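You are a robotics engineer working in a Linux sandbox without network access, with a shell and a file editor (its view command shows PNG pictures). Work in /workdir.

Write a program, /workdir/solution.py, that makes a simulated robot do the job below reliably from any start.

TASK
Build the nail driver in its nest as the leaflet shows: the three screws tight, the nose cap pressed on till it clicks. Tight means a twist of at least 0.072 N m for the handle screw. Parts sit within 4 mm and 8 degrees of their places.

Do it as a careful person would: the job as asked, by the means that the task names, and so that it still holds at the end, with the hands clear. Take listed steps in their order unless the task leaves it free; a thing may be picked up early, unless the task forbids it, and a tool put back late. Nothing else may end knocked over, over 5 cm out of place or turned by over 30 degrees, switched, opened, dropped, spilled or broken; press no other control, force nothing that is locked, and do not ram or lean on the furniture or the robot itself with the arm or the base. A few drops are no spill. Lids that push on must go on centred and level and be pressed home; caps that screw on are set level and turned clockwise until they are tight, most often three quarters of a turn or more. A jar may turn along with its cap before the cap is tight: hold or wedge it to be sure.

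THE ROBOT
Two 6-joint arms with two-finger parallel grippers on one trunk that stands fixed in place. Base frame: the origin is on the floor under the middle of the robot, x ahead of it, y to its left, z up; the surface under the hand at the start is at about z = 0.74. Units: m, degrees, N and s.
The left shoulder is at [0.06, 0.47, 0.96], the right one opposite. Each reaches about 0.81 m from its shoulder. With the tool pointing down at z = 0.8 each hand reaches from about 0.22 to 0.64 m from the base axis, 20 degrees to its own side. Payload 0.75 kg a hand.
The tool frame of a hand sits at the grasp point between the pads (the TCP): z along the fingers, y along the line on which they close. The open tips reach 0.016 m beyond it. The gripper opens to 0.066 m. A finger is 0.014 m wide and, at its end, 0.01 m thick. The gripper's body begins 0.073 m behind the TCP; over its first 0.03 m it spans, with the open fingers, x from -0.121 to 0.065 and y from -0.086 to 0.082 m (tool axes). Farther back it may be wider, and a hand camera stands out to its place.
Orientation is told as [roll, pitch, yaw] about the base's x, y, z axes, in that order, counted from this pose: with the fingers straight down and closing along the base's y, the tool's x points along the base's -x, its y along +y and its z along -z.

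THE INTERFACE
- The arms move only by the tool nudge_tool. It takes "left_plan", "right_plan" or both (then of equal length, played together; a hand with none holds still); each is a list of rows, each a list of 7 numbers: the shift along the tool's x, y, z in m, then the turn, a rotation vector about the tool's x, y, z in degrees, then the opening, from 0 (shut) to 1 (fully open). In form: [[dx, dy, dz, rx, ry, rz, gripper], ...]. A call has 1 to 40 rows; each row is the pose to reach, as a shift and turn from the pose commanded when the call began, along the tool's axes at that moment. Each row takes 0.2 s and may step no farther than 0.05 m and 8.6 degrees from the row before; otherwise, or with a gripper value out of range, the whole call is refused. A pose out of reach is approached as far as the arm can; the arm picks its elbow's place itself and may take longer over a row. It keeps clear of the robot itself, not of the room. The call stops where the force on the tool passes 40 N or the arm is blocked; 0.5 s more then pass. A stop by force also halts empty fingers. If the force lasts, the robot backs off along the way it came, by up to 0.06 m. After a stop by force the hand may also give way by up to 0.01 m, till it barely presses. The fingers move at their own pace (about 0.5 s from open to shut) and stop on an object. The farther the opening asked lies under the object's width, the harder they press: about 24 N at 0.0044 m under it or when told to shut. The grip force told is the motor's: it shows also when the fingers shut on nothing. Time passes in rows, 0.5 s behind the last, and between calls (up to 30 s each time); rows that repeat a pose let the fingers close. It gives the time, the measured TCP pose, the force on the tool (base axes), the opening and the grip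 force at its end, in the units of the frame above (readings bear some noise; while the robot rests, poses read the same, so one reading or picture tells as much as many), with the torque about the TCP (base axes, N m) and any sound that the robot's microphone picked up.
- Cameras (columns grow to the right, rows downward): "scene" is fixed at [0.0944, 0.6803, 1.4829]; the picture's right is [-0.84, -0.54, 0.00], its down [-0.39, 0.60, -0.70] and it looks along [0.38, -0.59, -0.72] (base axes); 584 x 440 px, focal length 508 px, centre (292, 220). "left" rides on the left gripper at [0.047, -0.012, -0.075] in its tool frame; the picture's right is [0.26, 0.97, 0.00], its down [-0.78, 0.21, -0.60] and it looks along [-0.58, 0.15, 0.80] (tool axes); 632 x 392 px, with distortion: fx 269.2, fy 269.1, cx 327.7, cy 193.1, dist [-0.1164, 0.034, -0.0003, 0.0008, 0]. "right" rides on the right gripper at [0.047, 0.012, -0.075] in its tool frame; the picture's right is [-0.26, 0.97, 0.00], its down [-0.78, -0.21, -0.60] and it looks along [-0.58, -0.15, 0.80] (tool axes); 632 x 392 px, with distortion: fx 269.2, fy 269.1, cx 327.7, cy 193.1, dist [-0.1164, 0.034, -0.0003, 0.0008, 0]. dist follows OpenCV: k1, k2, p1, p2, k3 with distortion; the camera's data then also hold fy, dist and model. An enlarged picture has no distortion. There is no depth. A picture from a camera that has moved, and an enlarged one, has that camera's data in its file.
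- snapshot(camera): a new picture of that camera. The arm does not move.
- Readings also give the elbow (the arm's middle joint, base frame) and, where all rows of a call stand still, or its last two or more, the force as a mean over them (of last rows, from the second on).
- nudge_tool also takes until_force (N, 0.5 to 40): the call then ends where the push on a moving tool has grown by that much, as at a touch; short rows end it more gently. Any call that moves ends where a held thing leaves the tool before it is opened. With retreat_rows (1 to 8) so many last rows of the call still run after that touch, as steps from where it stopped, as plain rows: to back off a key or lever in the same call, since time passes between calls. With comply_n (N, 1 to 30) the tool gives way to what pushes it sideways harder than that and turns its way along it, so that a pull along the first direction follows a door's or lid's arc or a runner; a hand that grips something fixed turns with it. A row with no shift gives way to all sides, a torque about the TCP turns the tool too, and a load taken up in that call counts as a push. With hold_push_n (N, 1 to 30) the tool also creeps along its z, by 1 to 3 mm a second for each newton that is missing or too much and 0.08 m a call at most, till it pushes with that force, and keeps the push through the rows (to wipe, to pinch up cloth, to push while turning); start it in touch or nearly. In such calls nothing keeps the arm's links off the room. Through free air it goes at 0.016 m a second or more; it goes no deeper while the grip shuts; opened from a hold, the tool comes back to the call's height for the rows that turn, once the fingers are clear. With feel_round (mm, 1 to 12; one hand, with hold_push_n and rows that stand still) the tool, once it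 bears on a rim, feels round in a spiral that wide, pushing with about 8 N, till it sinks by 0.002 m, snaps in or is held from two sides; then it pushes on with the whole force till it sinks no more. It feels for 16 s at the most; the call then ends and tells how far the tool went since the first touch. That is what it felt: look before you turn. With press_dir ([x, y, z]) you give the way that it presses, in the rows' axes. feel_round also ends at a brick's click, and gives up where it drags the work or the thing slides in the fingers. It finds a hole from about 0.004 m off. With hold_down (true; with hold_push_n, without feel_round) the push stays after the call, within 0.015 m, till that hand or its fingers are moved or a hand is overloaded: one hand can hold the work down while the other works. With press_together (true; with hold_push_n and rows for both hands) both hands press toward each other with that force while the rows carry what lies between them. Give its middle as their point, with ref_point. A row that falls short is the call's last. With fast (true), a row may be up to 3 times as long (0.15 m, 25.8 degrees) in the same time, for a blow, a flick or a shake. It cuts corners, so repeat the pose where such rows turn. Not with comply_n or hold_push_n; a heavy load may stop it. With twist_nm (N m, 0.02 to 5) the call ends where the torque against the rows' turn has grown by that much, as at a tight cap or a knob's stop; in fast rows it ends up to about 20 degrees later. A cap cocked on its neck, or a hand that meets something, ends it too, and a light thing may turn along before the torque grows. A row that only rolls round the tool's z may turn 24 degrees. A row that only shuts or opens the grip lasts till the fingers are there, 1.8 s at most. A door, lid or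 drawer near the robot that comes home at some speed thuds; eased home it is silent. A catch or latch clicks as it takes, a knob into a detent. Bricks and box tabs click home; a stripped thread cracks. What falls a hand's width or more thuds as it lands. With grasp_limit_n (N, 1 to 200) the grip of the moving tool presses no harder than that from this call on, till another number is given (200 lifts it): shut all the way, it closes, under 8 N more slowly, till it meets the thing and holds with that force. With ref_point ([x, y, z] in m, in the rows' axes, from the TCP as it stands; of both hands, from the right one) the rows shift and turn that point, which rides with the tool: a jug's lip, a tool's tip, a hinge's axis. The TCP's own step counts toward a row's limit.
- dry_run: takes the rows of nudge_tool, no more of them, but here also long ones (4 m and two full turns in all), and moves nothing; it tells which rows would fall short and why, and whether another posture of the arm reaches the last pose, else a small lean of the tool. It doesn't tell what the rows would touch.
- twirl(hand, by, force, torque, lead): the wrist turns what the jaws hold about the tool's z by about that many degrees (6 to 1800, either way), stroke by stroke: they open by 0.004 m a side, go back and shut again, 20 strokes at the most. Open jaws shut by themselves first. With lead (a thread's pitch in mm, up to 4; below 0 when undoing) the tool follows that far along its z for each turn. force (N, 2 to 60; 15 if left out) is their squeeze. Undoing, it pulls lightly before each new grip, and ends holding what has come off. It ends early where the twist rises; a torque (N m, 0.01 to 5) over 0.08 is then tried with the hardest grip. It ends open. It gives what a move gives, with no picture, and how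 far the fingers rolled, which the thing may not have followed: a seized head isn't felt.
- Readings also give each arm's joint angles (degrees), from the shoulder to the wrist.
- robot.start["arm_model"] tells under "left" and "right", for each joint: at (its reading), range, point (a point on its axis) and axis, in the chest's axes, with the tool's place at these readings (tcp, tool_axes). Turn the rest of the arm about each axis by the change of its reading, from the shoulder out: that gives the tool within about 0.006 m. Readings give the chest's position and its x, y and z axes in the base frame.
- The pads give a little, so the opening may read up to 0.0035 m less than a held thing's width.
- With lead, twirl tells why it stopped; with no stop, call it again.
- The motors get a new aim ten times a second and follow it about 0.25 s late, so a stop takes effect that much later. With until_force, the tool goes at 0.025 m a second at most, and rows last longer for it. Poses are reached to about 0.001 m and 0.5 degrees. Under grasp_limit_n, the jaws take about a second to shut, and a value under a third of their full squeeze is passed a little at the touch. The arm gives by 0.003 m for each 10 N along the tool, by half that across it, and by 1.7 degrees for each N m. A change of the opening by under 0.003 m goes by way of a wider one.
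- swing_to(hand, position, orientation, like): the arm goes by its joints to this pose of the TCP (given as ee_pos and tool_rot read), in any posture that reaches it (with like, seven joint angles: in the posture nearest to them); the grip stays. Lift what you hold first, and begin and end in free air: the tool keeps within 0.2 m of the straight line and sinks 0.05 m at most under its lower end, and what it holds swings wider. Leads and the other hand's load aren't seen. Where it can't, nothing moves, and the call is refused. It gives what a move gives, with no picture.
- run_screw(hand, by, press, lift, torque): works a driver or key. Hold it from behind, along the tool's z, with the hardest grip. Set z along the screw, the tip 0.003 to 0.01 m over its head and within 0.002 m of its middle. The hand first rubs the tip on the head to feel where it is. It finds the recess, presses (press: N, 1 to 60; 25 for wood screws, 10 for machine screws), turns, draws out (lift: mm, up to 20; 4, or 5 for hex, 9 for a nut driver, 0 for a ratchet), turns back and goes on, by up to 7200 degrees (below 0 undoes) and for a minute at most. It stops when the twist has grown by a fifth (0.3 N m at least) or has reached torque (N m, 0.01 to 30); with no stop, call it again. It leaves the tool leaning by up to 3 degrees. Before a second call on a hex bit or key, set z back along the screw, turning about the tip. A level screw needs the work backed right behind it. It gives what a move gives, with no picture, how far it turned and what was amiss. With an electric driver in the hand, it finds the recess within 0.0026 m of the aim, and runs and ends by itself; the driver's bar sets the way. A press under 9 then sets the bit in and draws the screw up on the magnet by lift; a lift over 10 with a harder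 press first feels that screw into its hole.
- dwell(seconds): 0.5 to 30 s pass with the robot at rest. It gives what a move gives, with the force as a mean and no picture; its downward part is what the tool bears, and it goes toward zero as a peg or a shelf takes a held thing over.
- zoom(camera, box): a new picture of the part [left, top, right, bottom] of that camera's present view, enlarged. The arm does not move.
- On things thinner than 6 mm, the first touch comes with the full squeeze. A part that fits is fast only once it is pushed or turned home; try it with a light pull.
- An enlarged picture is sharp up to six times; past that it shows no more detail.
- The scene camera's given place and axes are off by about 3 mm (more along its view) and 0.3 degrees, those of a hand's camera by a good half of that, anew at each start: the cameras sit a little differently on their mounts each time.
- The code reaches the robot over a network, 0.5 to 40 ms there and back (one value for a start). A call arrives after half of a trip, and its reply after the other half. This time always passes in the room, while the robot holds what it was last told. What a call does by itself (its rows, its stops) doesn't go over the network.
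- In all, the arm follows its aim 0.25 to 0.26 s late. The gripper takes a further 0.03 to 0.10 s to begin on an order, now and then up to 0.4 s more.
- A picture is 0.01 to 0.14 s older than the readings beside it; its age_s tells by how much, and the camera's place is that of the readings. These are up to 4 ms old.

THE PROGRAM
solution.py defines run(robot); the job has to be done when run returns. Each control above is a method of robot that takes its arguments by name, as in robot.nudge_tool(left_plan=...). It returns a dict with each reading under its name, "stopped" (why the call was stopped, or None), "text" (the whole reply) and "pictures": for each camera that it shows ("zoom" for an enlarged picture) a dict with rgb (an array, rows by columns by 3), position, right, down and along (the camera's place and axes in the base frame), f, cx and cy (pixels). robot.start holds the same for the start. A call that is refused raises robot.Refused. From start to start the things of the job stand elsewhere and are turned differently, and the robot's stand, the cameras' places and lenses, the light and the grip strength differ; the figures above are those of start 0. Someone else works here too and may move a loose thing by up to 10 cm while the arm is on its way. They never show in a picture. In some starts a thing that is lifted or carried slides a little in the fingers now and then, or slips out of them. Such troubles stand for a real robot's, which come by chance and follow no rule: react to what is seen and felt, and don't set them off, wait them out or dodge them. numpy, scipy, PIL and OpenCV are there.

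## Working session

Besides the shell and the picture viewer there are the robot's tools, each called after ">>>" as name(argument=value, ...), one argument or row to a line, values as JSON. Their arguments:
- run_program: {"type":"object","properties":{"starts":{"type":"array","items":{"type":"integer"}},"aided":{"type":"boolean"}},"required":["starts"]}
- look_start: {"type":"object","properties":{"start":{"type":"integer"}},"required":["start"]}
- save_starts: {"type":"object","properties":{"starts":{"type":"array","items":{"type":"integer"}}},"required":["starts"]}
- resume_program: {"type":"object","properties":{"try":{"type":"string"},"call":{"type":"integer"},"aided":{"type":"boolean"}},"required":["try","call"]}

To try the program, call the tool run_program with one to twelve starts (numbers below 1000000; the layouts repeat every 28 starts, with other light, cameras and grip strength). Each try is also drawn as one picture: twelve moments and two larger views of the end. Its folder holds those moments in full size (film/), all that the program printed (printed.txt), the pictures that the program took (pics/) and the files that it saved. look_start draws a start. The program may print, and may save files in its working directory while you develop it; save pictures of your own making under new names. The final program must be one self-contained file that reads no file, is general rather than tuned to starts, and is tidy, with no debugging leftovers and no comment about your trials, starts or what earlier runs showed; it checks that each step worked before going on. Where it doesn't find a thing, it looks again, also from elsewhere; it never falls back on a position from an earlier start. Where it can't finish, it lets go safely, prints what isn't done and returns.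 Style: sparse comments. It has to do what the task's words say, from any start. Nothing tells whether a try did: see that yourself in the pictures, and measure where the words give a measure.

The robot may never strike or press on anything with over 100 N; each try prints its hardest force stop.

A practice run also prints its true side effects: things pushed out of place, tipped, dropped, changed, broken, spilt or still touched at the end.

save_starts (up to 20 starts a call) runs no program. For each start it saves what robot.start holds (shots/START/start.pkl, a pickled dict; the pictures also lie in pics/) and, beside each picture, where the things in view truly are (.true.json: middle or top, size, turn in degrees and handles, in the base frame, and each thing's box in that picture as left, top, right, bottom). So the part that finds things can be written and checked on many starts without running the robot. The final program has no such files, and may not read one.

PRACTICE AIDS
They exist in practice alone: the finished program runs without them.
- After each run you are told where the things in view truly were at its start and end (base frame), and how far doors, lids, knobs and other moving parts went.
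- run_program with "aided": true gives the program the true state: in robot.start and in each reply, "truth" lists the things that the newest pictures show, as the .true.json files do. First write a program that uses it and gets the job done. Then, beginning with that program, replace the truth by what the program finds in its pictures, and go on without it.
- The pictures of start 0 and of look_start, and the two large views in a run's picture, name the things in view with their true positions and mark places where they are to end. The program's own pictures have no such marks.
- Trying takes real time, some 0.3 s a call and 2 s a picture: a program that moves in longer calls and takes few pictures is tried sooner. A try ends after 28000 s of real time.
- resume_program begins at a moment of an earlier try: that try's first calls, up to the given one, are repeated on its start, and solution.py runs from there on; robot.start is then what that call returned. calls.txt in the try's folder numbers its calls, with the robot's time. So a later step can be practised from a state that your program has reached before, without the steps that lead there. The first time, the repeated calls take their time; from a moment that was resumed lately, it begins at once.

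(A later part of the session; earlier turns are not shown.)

```bash
cd /workdir && cat src/m_job.py src/i_plan.py src/k_driver.py
```

```text
# ---------------------------------------------------------------- the job

class Builder(Driving):
    """Follows the leaflet."""

    def footprint(self):
        """Points on the table plan that the work will cover."""
        half, tube = self.parts[:2]
        points = [apply(half.home, half.points), apply(tube.home, tube.points), apply(shift(35) @ self.cap.home, self.cap.points)]
        return cKDTree(apply(self.nest.pose, np.vstack(points))[:, :2])

    def stopover(self, part, goal):
        """A free and level place for a part on its way to a goal, and the move that takes it there."""
        terrain, work, options = self.terrain(part), self.footprint(), []
        for _ in range(3000):
            xy = self.nest.middle[:2] + self.random.normal(size=2) * (0.11, 0.16)
            ground = terrain.at(terrain.exact, xy)
            if ground > TABLE + MM and part.name != 'screw':
                continue
            pose = placed(part.shape, xy, TABLE + PLATE * (ground > TABLE + MM), turn(Z, self.random.uniform(0, 360)))
            points = apply(pose, part.points)
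            room = (points[::4, None] + circle((0, 0, 0), 0.014, n=8)).reshape(-1, 3)
            if (np.ptp(terrain.at(terrain.exact, room)) < MM and terrain.at(terrain.wide, room).max() < TABLE + PLATE + MM
                    and self.on_table(room - 0.02 * X).all() and work.query(points[:, :2])[0].min() > 0.038):
                legs = (part.spares, part.pose, [pose]), (part.grasps, pose, [goal])
                far = 2 * norm(xy - part.middle[:2]) + 2 * norm(xy - goal[:2, 3])
                options.append((far + sum(ranked(self.arms, part, *leg)[0][0] for leg in legs), pose))
            if len(options) > (100 if part.name == 'screw' else 250):
                break
        start, found = part.pose, (None, None)
        for cost, pose in sorted(options, key=lambda o: o[0])[:25]:
            move = np.isfinite(cost) and plan(self.arms, part, part.spares, [pose], terrain)
            if move:
                part.pose = pose
                onward = plan(self.arms, part, part.grasps, [goal], terrain, part.drop)
                part.pose = start
                log('stopover', '%.1f' % cost, '%.1f' % move.cost, onward and '%.1f' % onward.cost)
                if onward:
                    return pose, move
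                found = found if found[1] else (pose, move)
        return found

    def put_aside(self, part, goal):
        """Moves a part to a place from which it is easier to take to a goal; tells whether there is one."""
        pose, move = self.stopover(part, goal)
        log('ASIDE', part.name, '0', move and (move.arm.name, apply(inv(self.nest.pose) @ pose, part.shape.middle) / MM))
        if move:
            self.pick(part, move)
            self.set_down(part, move, pose)
            log('TRUTH', tr(part))
            self.find(part, part.middle[None])
        return bool(move)

    def persist(self, part, step, tries=8):
        """Repeats a step with a part until it says that it has worked."""
        lost = False
        for _ in range(tries):
            try:
                if self.held(part):
                    self.free_hands()
                elif lost and (part.pose is not None or part.trail is not None):
                    self.relocate(part)
                lost = False
                if part.pose is None:
                    self.find(part, self.nest.middle[None])
                if step():
                    return
            except (Lost, Blocked) as error:
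                log('LOST', part.name, type(error).__name__, error if isinstance(error, Blocked) else '', tr(part))
                lost = True
        raise Failed('the %s would not go into its place' % part.name)

    def relocate(self, part):
        """Finds a part again, which may also lie in its place or on it."""
        trail, part.fitted = part.trail if part.pose is None else part.middle[None], False
        if part is not self.driver and all(p.fitted for p in self.parts[:min(self.parts.index(part), 8)]):
            home = self.base(part).pose @ part.home
            if norm((trail - apply(home, part.shape.middle))[:, :2], axis=1).min() < 0.035:
                part.pose = home if part.pose is None else part.pose
                if self.confirm(part, self.active) is not None:
                    return
        self.find(part, trail)

    def clear_away(self, screw):
        if self.footprint().query(apply(screw.pose, screw.points)[:, :2])[0].min() > 0.024:
            return True
        if not self.put_aside(screw, self.nest.pose @ screw.home):
            raise Failed('a screw is in the way and out of reach')
        return False

    def assign_holes(self):
        screws = [s for s in self.screws if not s.fitted]
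        homes = min(itertools.permutations(s.home for s in screws), key=lambda homes: sum(
            min(ranked(self.arms, s, s.grasps, s.pose, [self.nest.pose @ home])[0][0], 10)
            for s, home in zip(screws, homes) if s.pose is not None))
        for screw, home in zip(screws, homes):
            screw.home = home

    def snap(self, arm, way):
        """Pushes the held cap harder and harder along the tube, until it clicks."""
        cap, tool = self.cap, arm.pose
        for force in (4, 8, 12, 15, 18, 21, 24, 27):
            try:
                reply = arm.push(raised(tool, (arm.pose - tool)[:3, 3] @ way / MM - 4, way), -force * way, 0.6)
            finally:
                cap.tight = arm.clicked
            log('snap %d' % force, reply['stopped'], said(reply), self.offset(cap, arm.pose @ arm.hold))
            if cap.tight or reply['stopped'] or self.offset(cap, arm.pose @ arm.hold)[0] < -9:
                break

    def verify(self, part, views):
        """Tells whether a part is in its place (None if it is not seen), and notes where it is."""
        if part.name == 'screw':
            heights = [h for h in (self.rise(view, part) for view in views) if h is not None]
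            part.pose = raised(self.halves[0].pose @ part.home, np.mean(heights)) if heights else part.pose
            return bool(heights) or None
        seen = self.check(views, part)
        if seen is None:
            return None
        half = self.halves[0]
        if self.astray(part, seen):
            part.pose = seen
            return False
        part.pose = rested(part.shape, self.nest.pose, seen) if part is half else half.pose @ shift(self.offset(part, seen)[0]) @ part.home
        return True

    def confirm(self, part, arm, there=None):
        """Looks at a part from elsewhere, unless it is known already to be there, in its place."""
        views = []
        for choice in (100, 6, 6):
            if there or (there is not None and len(views) > 1):
                break
            if self.shoot(arm, part.middle, 0.2, choice):
                views.append(self.glance(arm, part))
                there = self.verify(part, views[-2:])
        log('TRUTH', part.name, there, self.offset(part, part.pose), off(part))
        part.fitted = bool(there) or (part is self.cap and part.tight)
        return there

    def fit(self, part):
        """Takes a part to its place in the work; tells whether it is there."""
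        goal, anchors = self.base(part).pose @ part.home, self.anchors(part)
        way = goal[:3, 0] if part is self.cap else Z
        if part is self.spring:
            goal = goal @ shift(self.offset(self.ram, self.ram.pose)[0] / 2)
        goals, terrain = [goal @ shift(part.route[-1][0])], self.terrain(part)
        move = plan(self.arms, part, part.grasps, goals, terrain, part.drop)
        if move is None and self.put_aside(part, goals[0]):
            return False
        move = move or plan(self.arms, part, part.grasps, goals, terrain, 2 * part.drop)
        log('PLAN', part.name, move and (move.arm.name, round(float(move.cost), 2), move.pick.gap, round(float(move.places[0].lift), 1), move.pick.tool[2, :3], move.places[0].tool[2, :3]))
        if move is None:
            raise Failed('the %s is out of reach' % part.name)
        arm, place = move.arm, move.places[0]
        self.pick(part, move)
        lift = place.lift
        if part.axis is X and lift:
            lift = np.clip(self.terrain().finger_lift(goal @ place.spin @ inv(arm.hold), arm.width + 5) + 2, lift, lift + 3)
        route = [raised(goal @ shift(x) @ place.spin, max(z, lift)) for x, z in part.route]
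        tools = [T @ inv(arm.hold) for T in (raised(route[0], 8 if way is Z else 25), route[-1], raised(route[0], 35))]
        self.travel(arm, tools[0])
        with self.watching(arm, apply(route[0], part.lead) + np.outer((2, 8), Z * MM), tools, way * (way is not Z)):
            arrived = self.insert(arm, route, anchors, way)
            log('arrived', arrived, '%.1f' % lift)
            if part is self.cap:
                if not arrived:
                    raise Blocked('the cap does not go onto the tube')
                self.snap(arm, way)
            self.release(arm, goal @ shift(0 if part.tight else part.route[-1][0]))
            there = self.verify(part, [self.glance(a, part) for a in (self.watcher, arm) if a])
        if self.confirm(part, arm, there) is None and not part.fitted:
            self.find(part, part.middle[None])
        return part.fitted

    def regrasp(self, part, grasps, goal):
        """Takes hold of a part that lies in the work, so as to slide it to a goal; gives the arm."""
        move = plan(self.arms, part, grasps, [goal], self.terrain(part), 1.5)
        log('SLIDE', part.name, move and (move.arm.name, round(float(move.cost), 2), move.pick.gap, move.pick.lift, move.places[0].lift))
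        if move is None:
            raise Failed('the %s is out of reach' % part.name)
        self.pick(part, move, 0)
        return move.arm

    def set_ram(self, x, within):
        """Fits the ram and slides it until it is x mm ahead of its place; tells whether it is there."""
        ram, along = self.ram, self.halves[0].pose[:3, 0]
        if not (ram.fitted or self.fit(ram)):
            return False
        pose, at = ram.pose, self.offset(ram, ram.pose)[0]
        if abs(x - at) > within:
            distance = np.clip(x - at, -10.5, 10.5)
            spot = np.mean(POCKETS[2]) - ram.home[0, 3] / MM - at - distance / 2
            arm = self.regrasp(ram, pinches((spot, 0, 0), Y, 17.5, -1.5, leans=range(-30, 31, 5)), pose @ shift(distance))
            tool = raised(arm.pose, distance, along)
            for _ in range(3):
                arm.feel(tool, 0.003)
                log('drag', arm.miss(tool) @ self.nest.pose[:3, :3])
                if abs(arm.miss(tool) @ along) < 1.2:
                    break
            self.release(arm, pose @ shift(distance - arm.miss(tool) @ along))
            self.confirm(ram, arm, self.verify(ram, [self.glance(arm, ram)]))
        return ram.fitted and abs(x - self.offset(ram, ram.pose)[0]) <= within

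    def set_cap(self):
        """Fits the cap and presses it on; tells whether it has clicked."""
        cap, half = self.cap, self.halves[0]
        if (cap.fitted or self.fit(cap)) and not cap.tight:
            arm = self.regrasp(cap, cap.grasps, half.pose @ cap.home)
            self.snap(arm, half.pose[:3, 0])
            self.release(arm, half.pose @ cap.home)
            self.confirm(cap, arm)
        return cap.tight

    def build(self):
        self.first_look()
        log('FOUND', [t.name for t in self.things if t.pose is None])
        checkpoint(self, 'looked')
        self.assign_holes()
        for screw in self.screws:
            self.persist(screw, lambda: self.clear_away(screw))
        for part in self.parts[:8]:
            checkpoint(self, part.name.replace(' ', '_'))
            if DEV.get('short') and part in self.parts[2:7]:
                part.fitted = True
                continue
            self.persist(part, lambda: self.set_ram(6.5, 2.4) if part is self.ram else part.fitted or self.fit(part))
            if part is self.spring:
                self.persist(self.ram, lambda: self.set_ram(-1, 1.9))
        self.close_up()
        if DEV.get('inner'): return
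        for k, screw in enumerate(self.screws):
            if k and DEV.get('short'):
                screw.tight = True
                continue
            checkpoint(self, 'screw%d' % k)
            self.assign_holes()
            self.persist(screw, lambda: screw.fitted or self.fit(screw))
        checkpoint(self, 'driver')
        self.persist(self.driver, self.drive)
        checkpoint(self, 'cap')
        self.persist(self.cap, self.set_cap)

    def close_up(self):
        """From here on the two halves are one thing, and hide what is inside."""
        half = self.halves[0]
        half.shape, half.relief = CLOSED, (None, [])
        for part in self.parts[2:6] + self.halves[1:]:
            part.pose = None

    def free_hands(self):
        for arm in self.arms:
            if arm.held is self.driver:
                self.put_back(arm)
            elif arm.held:
                self.lay_down(arm)

    def leave(self):
        """Puts down what is still held, and takes the hands away."""
        self.free_hands()
        if self.active:
            self.park(self.active)

    def lay_down(self, arm):
        """Lowers the held part, as it is, onto the nearest free place."""
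        part, terrain, pose = arm.held, self.terrain(), arm.pose @ arm.hold
        for step in sorted(self.random.normal(size=(600, 2)) * 0.12, key=norm):
            spot = placed(part.shape, pose[:2, 3] + step, TABLE, frame(pose[:3, :3]))
            points, tool = apply(spot, part.points), spot @ inv(arm.hold)
            if (terrain.at(terrain.wide, points).max() < TABLE + MM and self.on_table(points - 0.02 * X).all()
                    and arm.reaches(tool, 3) and terrain.body_lift(arm, tool) < 0):
                self.travel(arm, raised(tool, 20))
                arm.feel(tool)
                return self.release(arm, placed(part.shape, pose[:2, 3] + step, TABLE, flat(0, 0, 0, heading(pose))))

    def undone(self):
        steps = ['the %s is not in its place' % p.name for p in self.parts[:-1] if not p.fitted]
        steps += ['a screw is not tight' for screw in self.screws if not screw.tight]
        steps += ['the cap has not clicked'] * (not self.cap.tight)
        return steps + ['the screwdriver is not in its block'] * (self.driver.pose is None)

# ---------------------------------------------------------------- choosing grasps

Stance = namedtuple('Stance', 'cost tool spin gap lift')
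Move = namedtuple('Move', 'cost arm grasp pick places')


def way_out(T):
    """The steepest direction in which the fingers can leave what is between them."""
    return unit(Z - T[2, 1] * T[:3, 1])


def stance(arm, pose, spins, grasp, terrain, gaps, drop=0.0):
    """The easiest way for an arm to have a part in this grasp at this pose, or up to `drop` mm over it."""
    tools = pose @ spins @ grasp.pose
    costs, best = arm.strain(tools), None
    for k in np.argsort(costs)[:np.isfinite(costs).sum()]:
        if best and best.cost < costs[k]:
            break
        T = tools[k]
        if not (arm.reaches(T, 4) and arm.reaches(raised(T, 45), 2)):
            continue
        for gap in gaps:
            lift = max(terrain.finger_lift(raised(T, h, way_out(T)), grasp.width + 2 * gap) for h in (0, 8, 20)) + 1
            cost = costs[k] + 0.3 * (gaps[0] - gap) + max(lift, 0) * 1.5 / max(drop, 1)
            if lift <= drop and (not best or cost < best.cost) and terrain.body_lift(arm, raised(T, max(lift, 0))) < 0:
                best = Stance(cost, T, spins[k], gap, max(lift, 0))
    return best


def estimates(arm, grasps, pose, spins, picking):
    """For each grasp, the least strain of holding a part at this pose."""
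    tools = np.array([g.skew @ g.pose if picking else g.pose for g in grasps])
    return arm.strain((pose @ spins)[:, None] @ tools).min(axis=0)


def ranked(arms, part, grasps, pose, goals):
    """(least cost, arm, grasp) for all ways to take a part from a pose to goals, the easiest first."""
    options = []
    for arm in arms:
        least = estimates(arm, grasps, pose, part.spins, True)
        least += sum(estimates(arm, grasps, goal, part.plays, False) for goal in goals)
        options += [(cost + g.cost, arm, g) for cost, g in zip(least, grasps)]
    return sorted(options, key=lambda o: o[0])


def plan(arms, part, grasps, goals, terrain, drop=0.0):
    """The easiest way to take a part from where it lies and hold it at each of the goals, or None."""
    best, limit = None, np.inf
    for least, arm, grasp in ranked(arms, part, grasps, part.pose, goals):
        if least >= limit:
            break
        gaps = (min(6, (SPAN - grasp.width) / 2), 3) if grasp.skew is STRAIGHT else (10,)
        stances = [stance(arm, part.pose, part.spins @ grasp.skew, grasp, terrain, gaps, 0 if part.cradled else 2.5)]
        for goal in goals:
            stances.append(stances[-1] and stance(arm, goal, part.plays, grasp, terrain, (3,), drop))
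        if stances[-1] and grasp.cost + sum(s.cost for s in stances) < limit:
            limit = grasp.cost + sum(s.cost for s in stances)
            best = Move(limit, arm, grasp, stances[0], stances[1:])
    return best

# ---------------------------------------------------------------- the screwdriver

class Driving(Handler):
    """Works the electric screwdriver, which runs while its bit is pressed down."""

    def peck(self, arm, recess, lead):
        """Sets the bit down toward a recess, aiming `lead` mm beside it; gives how many mm it ends from it."""
        tool = recess @ inv(arm.hold)
        arm.feel(shift(*lead, -2.5) @ tool, 0.003)
        log('peck', arm.miss(tool), lead, bit())
        return arm.miss(tool)

    def run_down(self, arm, seat, height, anchors):
        """Runs the screw down and lets the bit ratchet on it; tells whether the bit is still in the recess."""
        tool, aside = arm.pose, np.zeros(2)
        for force in [7] * int(1 + max(height, 0) / 1.4) + [9, 10, 11]:
            reply = arm.push(frame(tool[:3, :3], np.r_[tool[:2, 3] + aside, arm.pose[2, 3] - 1.5 * MM]), -force * Z, 1.0)
            miss = (apply(tool, TIP * MM) - apply(arm.pose, TIP * MM))[:2]
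            aside += 0.4 * miss * max(1 - MM / (norm(miss) + 1e-9), 0)
            log('press', force, miss / MM, arm.miss(tool), bit(), said(reply), reply[arm.name + '_moment'])
            if norm(miss) > 9 * MM or reply['stopped']:
                return False
        tip = (inv(seat) @ self.locate(arm, anchors) @ arm.pose @ arm.hold)[:3, 3] / MM
        log('tip', tip, *DEV['held'])
        return norm(tip[:2]) < 3.5

    def tighten(self, arm, screw, spin):
        half = self.halves[0]
        seat, anchors = half.pose @ screw.home @ spin, [self.nest, half]
        tools = [raised(seat, h) @ inv(arm.hold) for h in (22, 2, 50)]
        self.travel(arm, tools[0])
        with self.watching(arm, seat[:3, 3] + np.outer((11, 20, 92, 122), Z * MM), tools):
            height, lead, drives = RESTING, np.zeros(2), 0
            for attempt in range(14):
                slack = min(0.15 * attempt, 1)
                recess = shift(*self.random.normal(size=2) * slack) @ raised(seat, height + RECESS)
                back = self.align(arm, raised(recess, 6.5), anchors, inv(self.locate(arm, anchors)), 1.1)
                log('aim', self.watcher and self.watcher.name, apply(inv(back) @ arm.pose @ arm.hold, np.zeros(3)) / MM - seat[:3, 3] / MM, bit())
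                miss = self.peck(arm, back @ recess, lead)
                lead = np.clip(lead + 0.6 * miss[:2], -2.5, 2.5)
                engaged = norm(miss[:2]) < 2.2 + slack and -2 - slack < miss[2] < 2.8 + slack
                driven = engaged and self.run_down(arm, seat, height, anchors)
                arm.go(raised(arm.pose, 12))
                if engaged or attempt > 2:
                    seen = self.rise(self.glance(self.watcher or arm, screw), screw)
                    height = (0 if driven else height) if seen is None else np.clip(seen, 0, RESTING + attempt / 2)
                    screw.pose, drives = raised(half.pose @ screw.home, height), drives + driven
                    if driven and (height < 1.5 or drives > 1 + bool(self.watcher)):
                        screw.tight = True
                        return
        raise Failed('a screw would not tighten')

    def put_back(self, arm):
        """Feels for the hole in the block with the bit, and lowers the screwdriver into it."""
        home = self.rack.pose
        self.travel(arm, raised(home, 75) @ inv(arm.hold))
        for attempt in range(30):
            if attempt % 8 == 0:
                self.locate(arm, doubt=0.5)
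            aside = rot(Z * 2.4 * attempt) @ X * 1.3 * np.sqrt(attempt) * MM
            tool = frame(p=aside) @ home @ inv(arm.hold)
            arm.go(raised(tool, 68), 1.2)
            arm.feel(raised(tool, 54))
            log('put back', arm.miss(raised(tool, 60)), *DEV['held'], bit())
            if arm.miss(raised(tool, 60))[2] > 2.5:
                arm.feel(raised(arm.pose, (home[2, 3] - (arm.pose @ arm.hold)[2, 3]) / MM), 0.006)
                log('put back', arm.miss(tool), bit())
                return self.release(arm, home, 9)
        raise Failed('the screwdriver would not go back into its block')

    def drive(self):
        driver, half = self.driver, self.halves[0]
        screws = [screw for screw in self.screws if not screw.tight]
        move = plan(self.arms, driver, driver.grasps, [raised(half.pose @ s.home, 9) for s in screws], self.terrain(driver), 1)
        if move is None:
            raise Failed('the screwdriver is out of reach')
        self.rack.pose = self.pick(driver, move, 85)
        for screw, place in zip(screws, move.places):
            self.tighten(move.arm, screw, place.spin)
        self.put_back(move.arm)
        return True
```

```bash
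cd /workdir && cat src/f_bench.py src/h_search.py
```

```text
# ---------------------------------------------------------------- the bench

MAP_CORNER, MAP_SIZE = np.array([0.0, -0.8]), np.array([1000, 1600])
WIDENINGS, CEILING = (1, 3, 21), 1.3
SIGHT = unit(np.array([-0.4, 0, 0.92]))
Shot = namedtuple('Shot', 'arm angles width picture')


def raised(T, mm, way=Z):
    return frame(p=way * mm * MM) @ T


def unsure(view, pose, move, tilt):
    """The covariance of a pose, as it seems from a camera whose own is known to so many mm and degrees."""
    return carried(inv(view.pose) @ pose, spread(move, tilt))


def loose(shape, pose, move, spin):
    """The covariance of the pose of a thing that may have slid by so many mm and turned by so many degrees."""
    return carried(frame(p=-apply(pose, shape.middle)) @ pose, spread([move, move, 0.2], [0.2, 0.2, spin]))


def turned(shape, pose, angles):
    middle = apply(pose, shape.middle)
    return [flat(*middle, a * DEG) @ frame(p=-middle) @ pose for a in angles]


def rested(shape, pose, seen):
    """The pose, slid and turned about the upright to where the shape was seen."""
    a, b = apply(pose, shape.middle), apply(seen, shape.middle)
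    return flat(b[0], b[1], a[2], heading(seen @ inv(pose))) @ frame(p=-a) @ pose


def relief(thing):
    """The thing's heights on a grid of 1 mm: the grid's window, and the heights in it at each widening."""
    if thing.relief[0] is not thing.pose:
        corners = (apply(thing.pose, thing.shape.corners)[:, :2] - MAP_CORNER) / MM
        low = np.clip(np.int32(corners.min(axis=0)) - 11, 0, MAP_SIZE - 1)
        high = np.clip(np.int32(corners.max(axis=0)) + 13, 1, MAP_SIZE)
        window = slice(low[0], high[0]), slice(low[1], high[1])
        xy = np.moveaxis(np.mgrid[window], 0, -1) * MM + MAP_CORNER
        heights = np.max([s.top(thing.pose, xy) for s in thing.shape.solids], axis=0)
        thing.relief = thing.pose, (window, [cv2.dilate(np.float32(heights), np.ones((n, n))) for n in WIDENINGS])
    return thing.relief[1]


class Terrain:
    """How high things stand over the table, as they are and widened for safety."""

    def __init__(self, things, floor):
        self.floor = floor
        self.exact, self.near, self.wide = maps = np.full((3, *MAP_SIZE), TABLE, np.float32)
        maps[:, :160, 570:1030] = np.linspace(4, TABLE, 160)[:, None]
        for (rows, columns), heights in (relief(t) for t in things if t.pose is not None):
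            maps[:, rows, columns] = np.maximum(maps[:, rows, columns], heights)

    @staticmethod
    def at(heights, P):
        cells = np.clip(np.int32((P[..., :2] - MAP_CORNER) / MM + 0.5), 0, MAP_SIZE - 1)
        return heights[cells[..., 0], cells[..., 1]]

    def sunk(self, heights, T, points):
        """How many mm the points must rise to be clear."""
        P = apply(T, points)
        return (self.at(heights, P) - P[:, 2]).max() / MM

    def finger_lift(self, T, width, heights=None):
        points = FINGER_POINTS + np.sign(FINGER_POINTS[:, 1:2]) * Y * width / 2 * MM
        return self.sunk(self.near if heights is None else heights, T, points)

    def body_lift(self, arm, T, heights=None):
        heights = self.wide if heights is None else heights
        return max(self.sunk(heights, T, PALM_POINTS) + 3, self.sunk(heights, arm.forearm(T), FOREARM_POINTS) + 10)

    def flight_lift(self, arm, T, opening=None):
        """How far the hand, with what it holds, must rise to move about freely."""
        width = opening or (arm.width if arm.held else arm.opening)
        lifts = [self.body_lift(arm, T) + 8, self.finger_lift(T, width, self.wide) + 12,
                 (self.floor - apply(T, TIP * MM)[2]) / MM + 8]
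        if arm.held:
            lifts += [self.sunk(self.wide, T @ arm.hold, arm.held.points) + 12,
                      (self.floor - apply(T @ arm.hold, arm.held.points)[:, 2].min()) / MM + 4]
        return max(lifts)


class Bench:
    """Both arms and all that is known of the table."""

    def __init__(self, robot):
        self.robot = robot
        self.arms = self.left, self.right = Arm(robot, 'left'), Arm(robot, 'right')
        self.nest, self.board, self.stand = Thing('nest', NEST), Thing('board', BOARD), Thing('screw stand', STAND)
        self.rack, self.leaflet = Thing('screwdriver block', RACK), Thing('leaflet', LEAFLET)
        self.parts = make_parts()
        self.halves, self.screws = [self.parts[0], self.parts[7]], self.parts[8:11]
        self.ram, self.spring, self.cap, self.driver = self.parts[3:5] + self.parts[11:]
        self.things = [self.nest, self.board, self.stand, self.rack, self.leaflet, *self.parts]
        self.shots, self.sightings = [], []
        self.active, self.watcher, self.floor, self.edge = None, None, 1.01, 0.0
        self.random = np.random.default_rng(0)

    def part(self, name):
        return next(t for t in self.things if t.name == name)

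    def terrain(self, *without):
        return Terrain([t for t in self.things if t not in without], self.floor)

    def on_table(self, xy):
        """Whether places lie on this station's part of the table."""
        if self.nest.pose is None:
            return xy[..., 0] > self.edge
        return (xy[..., 0] > self.edge + 0.006) & (abs(xy[..., 1] - self.nest.middle[1] + 0.035) < 0.47)

    def other(self, arm):
        return self.left if arm is self.right else self.right

    def hop(self, arm, start, goal, terrain):
        """A path up, over and down between two poses, no higher than it must be; empty if there is none."""
        ups = np.maximum([terrain.flight_lift(arm, T) for T in (start, goal)], 0)
        for _ in range(8):
            a, b = raised(start, ups[0]), raised(goal, ups[1])
            if max(a[2, 3], b[2, 3]) > CEILING:
                break
            path = arm.sweep(b, a)
            poses = [arm.forward(q) for q in path]
            lifts = [terrain.flight_lift(arm, T) for T in poses]
            if max(lifts) < 2:
                rise = arm.straight(a, 0.025, start) + [arm.inverse(a)] if ups[0] > 2 else []
                return rise + path + (path[-1:] * 2 + arm.straight(goal, 0.02, b) if ups[1] > 2 else [])
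            worst = poses[np.argmax(lifts)][2, 3] + max(lifts) * MM
            ups = np.maximum(ups, (worst - np.array([start[2, 3], goal[2, 3]])) / MM + 2)
        return []

    def way(self, arm, goal):
        """A free path to a pose, if need be by way of another one high up."""
        terrain, start = self.terrain(), arm.pose
        path = self.hop(arm, start, goal, terrain)
        for _ in range(60):
            if path:
                return path
            place = np.array([0.38, -arm.side * 0.3, 1.1]) + self.random.normal(size=3) * (0.05, 0.1, 0.02)
            via = frame(rot(Z * self.random.uniform(-np.pi, np.pi)) @ DOWN, place)
            if arm.reaches(via, 5):
                legs = self.hop(arm, start, via, terrain), self.hop(arm, via, goal, terrain)
                path = all(legs) and legs[0] + legs[1]
        raise Blocked('no free way for the %s arm' % arm.name)

    def travel(self, arm, goal, opening=None):
        """Takes a hand to a pose; its opening changes only once the fingers are clear."""
        if self.active not in (None, arm):
            self.park(self.active)
        self.active = arm
        if opening is not None and opening != arm.opening:
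            terrain = self.terrain()
            lift = terrain.finger_lift(arm.pose, arm.width, terrain.wide)
            if lift > 0:
                arm.go(raised(arm.pose, lift + 12))
            arm.opening = opening
        for _ in range(4):
            arm.follow(self.way(arm, goal))
            if norm(arm.miss(goal)) < 25:
                return
            log('BLOCKED', arm.name, arm.miss(goal), '%.3f' % arm.stretch(goal))
            arm.go(raised(arm.pose, 20))
        raise Blocked('the %s arm is blocked' % arm.name)

    def park(self, arm):
        self.active = arm
        self.travel(arm, frame(DOWN, (0.3, -arm.side * 0.5, 1.1)))
        self.active = None

    def outlooks(self, arm, point, distance, count, lean):
        """Hand poses, drawn at random, from which the camera looks at a point."""
        leans = Rotation.from_rotvec(self.random.normal(size=(count, 3)) * (lean, lean, 0))
        turns = Rotation.from_rotvec(np.outer(self.random.uniform(-np.pi, np.pi, count), Z))
        poses = np.tile(np.eye(4), (count, 1, 1))
        poses[:, :3, :3] = R = (leans * turns).as_matrix() @ DOWN
        poses[:, :3, 3] = point - R @ (SIGHT * distance + arm.mount[:3, 3])
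        return poses, R @ SIGHT, arm.strain(poses) - np.sum(R * arm.pose[:3, :3], axis=(1, 2)) / 4

    def vantage(self, arm, point, distance, choice=400):
        """A free pose from which the hand's camera looks down at a point; less choice gives more variety."""
        terrain = self.terrain()
        for _ in range(12):
            poses, sights, cost = self.outlooks(arm, point, distance, choice, 0.35)
            for k in np.argsort(cost + 20 * sights[:, 2])[:np.isfinite(cost).sum()]:
                if arm.reaches(poses[k], 12) and terrain.flight_lift(arm, poses[k], SPAN) < 0:
                    return poses[k]
            distance *= 1.05
        return None

    def side_path(self, worker, points, tools, across):
        """A path for the free hand to where it sees the points from the side, with the worker at these poses."""
        arm, terrain, point = self.other(worker), self.terrain(), points.mean(axis=0)
        taken = cKDTree(np.vstack([worker.body(T) for T in tools]))
        own = unit(point - (tools[0] @ worker.mount)[:3, 3])
        blockers = [(shape, inv(tools[0])) for shape in (PALM, fingers(worker.width))]
        blockers += [(t.shape, inv(t.pose)) for t in self.things if t.pose is not None]
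        draws = [(d, *self.outlooks(arm, point, d, 500, 0.55)) for d in (0.18, 0.21, 0.25, 0.3)]
        poses = np.vstack([draw[1] for draw in draws])
        cost = np.concatenate([strain / 3 + 4 * (sights @ own) ** 2 + ((sights[:, 2] + 0.5) / 0.2) ** 2 + 20 * d
                               + 8 * (sights @ across) ** 2 for d, _, sights, strain in draws])

        def apart(T):
            return taken.query(arm.body(T), distance_upper_bound=0.04)[0].min() > 0.035

        def in_sight(T):
            eye = apply(T, arm.mount[:3, 3])
            return not (OPEN.hides(arm.mount[:3, 3], apply(inv(T), points), 6 * MM).any()
                        or any(shape.hides(apply(back, eye), apply(back, points), MM).any() for shape, back in blockers))

        for T in poses[np.argsort(cost)[:min(np.isfinite(cost).sum(), 400)]]:
            if arm.reaches(T, 10) and in_sight(T) and apart(T) and terrain.flight_lift(arm, T, SPAN) < 0:
                path = self.way(arm, T)
                if all(apart(arm.forward(q)) for q in path):
                    return path
        return None

    @contextmanager
    def watching(self, worker, points, tools, across=np.zeros(3)):
        """Has the free hand watch the points for a while."""
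        arm, path = self.other(worker), self.side_path(worker, points, tools, across)
        home, arm.opening = arm.joints, SPAN
        if path:
            arm.follow(path)
            self.watcher = arm
        try:
            yield
        finally:
            self.watcher = None
            for _ in range(3 if path else 0):
                if not arm.follow(path[np.argmin(norm(path - arm.joints, axis=1))::-1] + [home])['stopped']:
                    break

    def shot(self, arm, points=None, margin=20):
        """A picture from a hand, enlarged round the points (with a margin in mm) if any are given."""
        camera = arm.pose @ arm.mount
        box = np.array([130, 0, 530, 248])
        if points is not None:
            P = apply(inv(camera), points)
            depth = max(np.median(P[:, 2]), 0.06)
            uv = P[:, :2] / np.maximum(P[:, 2:], 0.02)
            r2 = np.minimum(np.sum(uv ** 2, axis=1, keepdims=True), 2)
            uv = np.clip(269 * uv * (1 - 0.116 * r2 + 0.034 * r2 ** 2) + (328, 193), 0, (632, 392))
            share = ((np.ptp(uv, axis=0) + 2 * margin * MM * 269 / depth) / (632, 392)).max()
            half = np.array([316, 196]) * np.clip(max(share, 0.05 / depth), 0.17, 0.9)
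            middle = np.clip((uv.min(axis=0) + uv.max(axis=0)) / 2, half, (632, 392) - half)
            box = np.r_[middle - half, middle + half]
        return Shot(arm, arm.angles, arm.width, arm.picture(box))

    def view(self, arm, points, margin):
        return self.recall(self.shot(arm, points, margin))

    def recall(self, shot):
        """The view that a shot gives, with all that is known by now."""
        arm = shot.arm
        hand = arm.forward(shot.angles + arm.offsets)
        blockers = [(fingers(shot.width), hand)] + [(t.shape, t.pose) for t in self.things if t.pose is not None]
        blockers += [(a.held.shape, a.pose @ a.hold) for a in self.arms if a.held]
        if arm is self.watcher:
            worker = self.other(arm)
            blockers += [(fingers(worker.width), worker.pose), (PALM, worker.pose)]
        return View(shot.picture, hand @ arm.mount, blockers)

    def find_fingers(self, arm, shots):
        """Corrects the camera's place on the hand by the open fingers, which alone stay sharp in the mean of the shots."""
        shots = [shot for shot in shots if shot.arm is arm]
        mean = np.uint8(np.mean([shot.picture['rgb'] for shot in shots], axis=0))
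        view, shape = View({**shots[0].picture, 'rgb': mean}, arm.mount), fingers(np.median([shot.width for shot in shots]))
        cov = carried(inv(arm.mount), spread([2, 2, 4], 0.17))
        fits = [view.fit(shape, np.eye(4), cov, 6, view.search(shape, [shift(z=z)], 30)[1]) for z in range(-9, 10, 3)]
        T, _, share = max(fits, key=lambda fit: fit[2])
        log('fingers', arm.name, np.array([f[2] for f in fits]), untwist(T)[:3] / MM)
        if share > 0.6:
            arm.mount = inv(T) @ arm.mount

    def sight_nest(self, shot):
        """Looks for the nest in a shot, and calibrates on it if it shows well."""
        view, pose = self.recall(shot), self.nest.pose
        known = sum(s[0] is shot.arm for s in self.sightings)
        cov = unsure(view, pose, 10, 3)
        seen = view.track(NEST, turned(NEST, pose, range(-12, 13, 6) if known < 3 else [0]), cov, 50 if known < 3 else 20)[0]
        seen, cov, share = view.fit(NEST, pose, cov, 4, seen)
        if share > 0.75:
            seen = inv(view.pose) @ seen
            weight = inv(np.linalg.cholesky(2 * cov + carried(seen, spread(0.6, 0.12))))
            self.sightings.append((shot.arm, shot.angles, seen, weight))
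            self.calibrate()

    def calibrate(self):
        """Fits the joints' offsets and the nest's place to all sightings."""
        def place(x):
            return flat(*x[12:14], TABLE + PLATE, x[14])

        def misses(x):
            out = [x[:12] / np.tile([1.5, 1, 1, 3, 2, 4], 2) / DEG]
            for arm, angles, seen, weight in self.sightings:
                offsets = x[:6] if arm is self.left else x[6:12]
                miss = weight @ untwist(inv(arm.forward(angles + offsets) @ arm.mount @ seen) @ place(x))
                out.append(miss / (1 + miss @ miss / 30) ** 0.25)
            return np.concatenate(out)

        start = np.r_[self.left.offsets, self.right.offsets, self.nest.pose[:2, 3], heading(self.nest.pose)]
        x = least_squares(misses, start, x_scale=0.01, ftol=1e-3).x
        self.left.offsets, self.right.offsets, self.nest.pose = x[:6], x[6:12], place(x)

SURE = 0.6


class Searcher(Bench):
    """Looks round the table."""

    def shoot(self, arm, point, distance, choice=400, points=None, margin=20):
        """Goes to look at a point and takes a shot; None if the arm cannot get a view of it."""
        pose = self.vantage(arm, np.asarray(point), distance, choice)
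        if pose is None:
            return None
        self.travel(arm, pose, SPAN)
        return self.shot(arm, points, margin)

    def nearer(self, point):
        return min(self.arms, key=lambda a: norm(a.shoulder - point) - 0.04 * (a is self.active))

    def overview(self, jog=0.0):
        spots = [(x + jog, y + jog, TABLE) for k, y in enumerate(np.arange(0.36, -0.5, -0.16))
                 for x in (0.32, 0.48, 0.64)[::(-1) ** k]] + [(0.52, -0.45 + jog, 0.85), (0.45, -0.3 + jog, 0.85)]
        shots = [self.shoot(self.left if y > -0.03 else self.right, (x, y, z), 0.39) for x, y, z in spots]
        return [shot for shot in shots if shot]

    def first_look(self):
        """Calibrates the cameras and the arms, and finds everything."""
        for arm in self.arms:
            arm.settle()
        self.park(self.right)
        driver = self.driver
        for jog in (0, 0.05, -0.05):
            self.shots += self.overview(jog)
            for arm in self.arms:
                self.find_fingers(arm, self.shots)
            survey = Survey(self, self.shots)
            if self.nest.pose is None:
                self.edge = survey.table_edge()
                self.nest.pose = survey.find_nest()
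            if self.nest.pose is None:
                continue
            for k in survey.best_views(NEST, self.nest.pose, 12):
                self.sight_nest(self.shots[k])
            survey = Survey(self, self.shots)
            self.leaflet.pose, driver.pose = survey.find_leaflet(), survey.find_driver()
            if self.leaflet.pose is not None and driver.pose is not None:
                break
        if self.nest.pose is None or driver.pose is None:
            raise Failed('the nest or the screwdriver was not found')
        if self.leaflet.pose is None:
            self.leaflet.pose = flat(self.nest.middle[0] + 0.25, self.nest.middle[1], TABLE, 0)
        self.rack.pose, self.floor = driver.pose, TABLE + 0.09
        for arm in (self.right, self.left):
            self.tune(arm)
        self.take_stock(self.shots)
        self.floor = TABLE + 0.04

    def tune(self, arm):
        """Finishes an arm's calibration with near views of the nest."""
        for distance in np.linspace(0.28, 0.19, 6):
            shot = self.shoot(arm, self.nest.middle, distance, 12, apply(self.nest.pose, NEST.corners), 15)
            if shot:
                self.shots.append(shot)
                self.sight_nest(shot)

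    def take_stock(self, shots):
        """Finds all that is missing in these shots."""
        if self.driver.pose is None and not self.held(self.driver):
            self.driver.pose = Survey(self, shots).find_driver()
            self.rack.pose = self.rack.pose if self.driver.pose is None else self.driver.pose
        if self.board.pose is None and any(p.cradled for p in self.parts):
            self.board.pose = Survey(self, shots).find_board()
        for part in self.missing():
            if part.cradled:
                part.pose = None if self.board.pose is None else self.board.pose @ part.cradle
            elif part in self.halves:
                part.pose = Survey(self, shots).find_part(part)
        if self.stand.pose is None:
            self.stand.pose = Survey(self, shots).find_stand()
        small = [p for p in self.missing() if not p.cradled and p not in (*self.halves, self.driver)]
        for name in dict.fromkeys(p.name for p in small):
            alike, tried, doubtful = [p for p in small if p.name == name], [], [(0.5, None)]
            centre = alike[0].shape.middle
            for poses in Survey(self, shots).candidates(alike[0], 7)[:10]:
                middle = apply(poses[0], centre)
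                if alike and all(norm(point - middle) > 0.02 for point in tried):
                    score, pose = self.inspect(alike[0], middle)
                    tried.append(middle if score < 0.5 else apply(pose, centre))
                    if score > SURE:
                        alike.pop(0).pose = pose
                    elif name != 'screw':
                        doubtful.append((score, pose))
            if alike:
                alike[0].pose = max(doubtful, key=lambda found: found[0])[1]

    def held(self, part):
        return any(arm.held is part for arm in self.arms)

    def missing(self):
        return [p for p in self.parts if p.pose is None and not p.fitted and not self.held(p)]

    def inspect(self, part, point):
        """Looks closely for a small part round a point; gives how well it shows, and where."""
        arm, size, terrain = self.nearer(point), np.ptp(part.shape.corners) / MM, self.terrain(part)
        shots = [self.shoot(arm, point, 0.2, choice, point[None], 30 + size / 2) for choice in (200, 8, 8)]
        survey = Survey(self, [shot for shot in shots if shot])
        poses = survey.scan(part, point, 14 + size / 6) if survey.views else []
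        others = [p.middle for p in self.parts if p is not part and p.pose is not None and p.name == part.name]
        others = np.vstack([apply(self.nest.pose, level(PINS + BOLTS, 0) * MM), *others])[:, :2]
        poses = [T for T in poses if norm(apply(T, part.shape.middle)[:2] - others, axis=1).min() > 7 * MM
                 and np.mean(terrain.at(terrain.exact, apply(T, part.points)) > apply(T, part.points)[:, 2] + 2 * MM) < 0.03]
        found = survey.best(part.shape, [[T] for T in poses], 3)
        if part.cradle is not None and self.board.pose is not None and survey.views:
            cradle = self.board.pose @ part.cradle
            if norm((apply(cradle, part.shape.middle) - point)[:2]) < 0.02 + size / 3 * MM:
                score, pose = survey.examine(part.shape, [cradle], 8)
                found = max(found, (score + 0.12, pose), key=lambda fit: fit[0])
        for v in survey.views if found[1] is not None else (): show(v, part, found[1], found[0])
        log('inspect', part.name, point / MM, len(poses), '%.2f' % found[0], found[1] is not None and (apply(found[1], part.shape.middle) / MM, found[1][2, :3].round(1)))
        return found

    def find(self, part, trail):
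        """Looks for a part round the places where it last was, then all over the table."""
        log('FIND', part.name, (trail / MM).ravel())
        part.cradled, part.sought = part.cradled and not part.sought, True
        if not part.cradled and part not in (*self.halves, self.driver):
            part.pose = None
            score, pose = self.inspect(part, np.r_[trail[0, :2], TABLE + 0.015])
            if score > SURE:
                part.pose = pose
                return
        near = trail.mean(axis=0)
        for jog in (None, 0.04, -0.04):
            for thing in [self.board] + [p for p in self.parts if p.cradled] if part.cradled else [part]:
                thing.pose = None
            if jog is None:
                spots = [(near[0] + x, near[1] + y, TABLE) for x, y in ((0, 0), (.07, 0), (0, .08), (-.07, 0), (0, -.08))]
                shots = [shot for shot in (self.shoot(self.nearer(near), spot, 0.34) for spot in spots) if shot]
            else:
                shots = self.overview(jog)
            if shots:
                self.take_stock(shots)
            if part.pose is not None:
                return
        raise Failed('the %s was not found' % part.name)
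```

```bash
cd /workdir && cat /tmp/f21.py; cat /tmp/g1.py | head -40; cat tools/ed.py tools/harness.py tools/main_dev.py; cat src/a_geom.py | sed -n 1,89p
```

```text
exec(open('/workdir/tools/sdev.py').read())
H={};exec(open('/workdir/tools/harness.py').read().split('def begin')[0].split('def restore')[0].split('class Abort')[0],globals())
def rest(f):
    B=Builder(Stub());st=pickle.load(open(f,'rb'))
    for t,d in zip(B.things,st['things']): t.__dict__.update(d)
    for a,d in zip(B.arms,st['arms']): a.__dict__.update({k:v for k,v in d.items() if k!='held'})
    B.__dict__.update(st['B']);return B
if __name__=='__main__':
    B=rest('/workdir/runs/039_start161/state_ram_spring.pkl');p=B.spring;goal=B.halves[0].pose@p.home@shift(3);T=B.terrain(p)
    print(p.middle,goal[:3,3],[ (s.middle.round(3)) for s in B.screws])
    for least,arm,g in ranked(B.arms,p,p.grasps,p.pose,[goal])[:14]:
        a=stance(arm,p.pose,p.spins,g,T,(6,3),0);b=stance(arm,goal,p.plays,g,T,(3,),20)
        print('%.1f'%least,arm.name,(g.pose[:3,2]).round(2),(g.pose[:3,3]/MM).round(0),a and round(a.cost,1),b and (round(b.cost,1),round(b.lift,1)))
__name__='x'
exec(open('/tmp/f21.py').read())
def log(*a): print(*a)
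import time
for run,st,idx in (('161','ram_spring',4),('147','button',6),('166','looked',6),('151','looked',7),('143','looked',8),('143','looked',9),('143','looked',10),('140','looked',8)):
    try: B=rest('/workdir/runs/039_start%s/state_%s.pkl'%(run,st))
    except Exception as e: print(run,e);continue
    p=B.parts[idx];t=time.time()
    goal=(B.nest.pose if st=='looked' else B.halves[0].pose)@p.home
    pose,move=B.stopover(p,goal@shift(p.route[-1][0]))
    print(run,p.name,pose is not None and apply(pose,p.shape.middle).round(3),'%.1fs'%(time.time()-t))
def sub(f,a,b,n=1):
    p='/workdir/src/'+f;s=open(p).read();assert a in s,(f,a);open(p,'w').write(s.replace(a,b,n))
def between(f,a,b,new):
    p='/workdir/src/'+f;s=open(p).read();i=s.index(a);j=s.index(b,i) if b else len(s);open(p,'w').write(s[:i]+new+s[j:])

# ---- development harness
import pickle, os, time, traceback
np.set_printoptions(precision=2,suppress=True,linewidth=200)
U6=np.r_[[MM]*3,[DEG]*3]
class Abort(Exception): pass
class Counted:
    def __init__(s,r): s.r,s.n,s.start,s.truth,s.t=r,0,r.start,[],0;s.Refused=r.Refused;s.wait={};s.stops=0;s.start={**pickle.load(open('/workdir/shots/0/start.pkl','rb')),**r.start}
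    def __getattr__(s,name):
        f=getattr(s.r,name)
        def g(**k):
            t=time.time();out=f(**k);s.n+=1;s.wait[name]=s.wait.get(name,0)+time.time()-t;s.stops+='force' in str(out.get('stopped'));s.t=out.get('time',s.t);s.last=out
            if out.get('truth') and out.get('pictures'): s.truth=out['truth']
            if s.stops==DEV.get('most',8) or s.n==1050: s.stops+=1;raise Abort()
            return out
        return g
DEV=dict(robot=None,view=None,im=None,k=0,t0=time.time(),out=None)
def log(*a):
    if DEV['out'] is None: DEV['out']=open('log.txt','w')
    print('%d %.0fs'%(DEV['robot'].n if DEV['robot'] else 0,time.time()-DEV['t0']),*a,file=DEV['out'],flush=True)
def show(view,thing,pose,share):
    if not hasattr(view,'dev'):
        view.dev=D={};D['k']=0;DEV['i']=DEV.get('i',0)+1;D['name']='v%04d_%03d'%(DEV['robot'].n,DEV['i'])
        D['im']=np.clip(view.rgb*float(min(2.2,110/np.median(view.rgb[...,0]))),0,255).astype(np.uint8)
        D['rec']=dict(rgb=cv2.imencode('.png',view.rgb,[cv2.IMWRITE_PNG_COMPRESSION,1])[1],f=view.f,centre=view.centre,pose=view.pose,fits=[],
            blockers=[(next((t.name for t in DEV['B'].things if t.shape is s),99. if s is PALM else float(abs(s.solids[0].corners[:,1]).min()*2000-.2)),view.pose@inv(b)) for s,b,_,_ in view.blockers])
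    D=view.dev;im=D['im'];col=[(0,255,0),(0,255,255),(255,255,0),(255,0,255)][D['k']%4];D['k']+=1
    for p in view.edges(thing.shape,inv(view.pose)@pose,4)[1]: im[int(round(p[1])),int(round(p[0]))]=col
    cv2.putText(im,'%s %.2f'%(thing.name,share),(3,14+14*D['k']),0,.45,col,1)
    cv2.imwrite(D['name']+'.jpg',im[...,::-1],[cv2.IMWRITE_JPEG_QUALITY,92]);D['rec']['fits'].append((thing.name,pose,share));pickle.dump(D['rec'],open(D['name']+'.pkl','wb'))
def checkpoint(B,name):
    st=dict(things=[{k:v for k,v in t.__dict__.items() if k in('pose','fitted','cradled','state','home','tight')} for t in B.things],
      arms=[{k:(B.things.index(v) if k=='held' and v else v) for k,v in a.__dict__.items() if k!='robot'} for a in B.arms],
      B={k:v for k,v in B.__dict__.items() if k in('floor','edge','random','memo')},active=B.active and B.active.name,n=B.robot.n)
    pickle.dump(st,open('state_%s.pkl'%name,'wb'));log('CHECKPOINT',name,'cpu %.0f'%time.process_time(),{k:int(v) for k,v in B.robot.wait.items()})
def restore(B,f):
    st=pickle.load(open(f,'rb'))
    for t,d in zip(B.things,st['things']): t.__dict__.update(d)
    for a,d in zip(B.arms,st['arms']):
        a.__dict__.update(d)
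        if d['held'] is not None: a.held=B.things[d['held']]
    B.__dict__.update(st['B']);B.active=st['active'] and getattr(B,st['active']);B.robot.n=st['n']
    if B.parts[7].fitted: B.close_up()
def begin(robot,cls):
    DEV['robot']=robot=Counted(robot);DEV['t0']=time.time();DEV['B']=B=cls(robot);return B
def tr(part):
    name={'pegged half':'pegged','drilled half':'drilled','ram':'brass','button':'release','screw':'handle screw','driver':'electric','tube':'nail tube'}.get(part.name,part.name)
    return [(t['centre'],t.get('tilt'),t.get('yaw')) for t in DEV['robot'].truth if name in t['name'] and 'centre' in t]
TN={'pegged half':'pegged','drilled half':'drilled','ram':'brass','button':'release','screw':'handle screw','driver':'electric','tube':'nail tube'}
def halfframe():
    B=DEV['B']
    for t in DEV['robot'].truth:
        if 'pegged' in t['name'] and B.parts[0].fitted: DEV['H']=flat(*t['centre'],t['yaw']*DEG)@shift(-74.85,42.4,-11)
    return DEV.get('H',B.nest.pose)
def off(part):
    H=halfframe();L=[t for t in DEV['robot'].truth if TN.get(part.name,part.name) in t['name'] and 'tilt' in t]
    if not L: return 'T-'
    want=apply(part.home,part.shape.middle if part.name!='pegged half' else np.array([74.85,-42.4,11])*MM)
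    t=min(L,key=lambda t:norm(apply(inv(H),t['centre'])-want))
    return 'T%s t%s y%s'%(((apply(inv(H),t['centre'])-want)/MM).round(0).astype(int).tolist(),t['tilt'],t['yaw'])
def bit():
    B=DEV['B']
    if not B.robot.start.get('truth') and not DEV['robot'].truth: return ''
    DEV['robot'].zoom(camera='right',box=[0,0,632,392]);T=DEV['robot'].truth
    sh=[t for t in T if 'shaft' in t['name']];S=[t for t in T if t['name']=='handle screw']
    if not sh: return 'B-'
    sh=sh[0];p=np.array(sh['pivot'])
    if not S: return 'B%s'%(p/MM)
    s=min(S,key=lambda t:norm(t['centre']-p))
    return 'B%s z%.0f sz%.0f ax%s turn %.0f yaw %.0f'%(((p-s['centre'])[:2]/MM).round(0),p[2]/MM-780,s['centre'][2]/MM-769.5,sh['axis'][:2],sh['now'],s['yaw'])
def said(r): return [l for l in r['text'].split('\n') if not l.startswith(('left','right','chest','time'))],r['right_ft_force']
def final():
    B=DEV['B']
    for p in B.parts[:12]:
        log('FINAL',p.name,off(p))
def run(robot):
    cv2.setNumThreads(1)
    B=begin(robot,Builder)
    import re
    k=int(re.search(r'start(\d+)',os.getcwd())[1])
    DEV['short']=k in SHORT
    DEV['inner']=k in INNER
    try: B.build()
    except Abort: log('ABORT');return
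    except Exception: log(traceback.format_exc())
    try: B.leave()
    except Exception: log(traceback.format_exc())
    log('UNDONE',B.undone());print('UNDONE',B.undone()[:2]);checkpoint(B,'end')
    try: final()
    except Exception: log(traceback.format_exc())
SHORT=()
INNER=()
"""Builds the nail driver in its nest, guided by the hand cameras."""
import itertools
from collections import namedtuple
from contextlib import contextmanager

import cv2
import numpy as np
from scipy.optimize import least_squares
from scipy.spatial import ConvexHull, cKDTree
from scipy.spatial.transform import Rotation

MM = 0.001
DEG = np.pi / 180
TABLE = 0.74
PLATE = 0.006
X, Y, Z = np.eye(3)
inv = np.linalg.inv
norm = np.linalg.norm


class Failed(Exception):
    """A step did not work."""


# ---------------------------------------------------------------- geometry

def rot(v):
    return cv2.Rodrigues(np.asarray(v, float))[0]


def rotvec(R):
    return Rotation.from_matrix(R).as_rotvec()


def frame(R=np.eye(3), p=(0, 0, 0)):
    T = np.eye(4)
    T[:3, :3], T[:3, 3] = R, p
    return T


def shift(x=0.0, y=0.0, z=0.0):
    """A shift given in mm."""
    return frame(p=np.array([x, y, z]) * MM)


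def turn(axis, degrees):
    return frame(rot(np.asarray(axis) * degrees * DEG))


def flat(x, y, z, yaw):
    return frame(rot(Z * yaw), (x, y, z))


def twist(d):
    return frame(rot(d[3:]), d[:3])


def untwist(T):
    return np.r_[T[:3, 3], rotvec(T[:3, :3])]


def apply(T, P):
    return np.asarray(P) @ T[:3, :3].T + T[:3, 3]


def unit(v):
    return v / np.sqrt(np.sum(v * v, axis=-1, keepdims=True) + 1e-24)


def heading(T):
    return np.arctan2(T[1, 0], T[0, 0])


def angle(a, b):
    return np.arccos(np.clip(unit(a) @ unit(b), -1, 1)) / DEG


def spread(move, tilt):
    """Covariance of a pose from its deviations in mm and degrees."""
    return np.diag(np.r_[np.ones(3) * move * MM, np.ones(3) * tilt * DEG] ** 2 + 1e-14)


def carried(T, cov):
    """The covariance of a pose's error, as felt in a frame T that rides with it."""
    R, A = T[:3, :3].T, np.zeros((6, 6))
    A[:3, :3] = A[3:, 3:] = R
    A[:3, 3:] = R @ np.cross(np.eye(3), T[:3, 3]).T
    return A @ cov @ A.T
```

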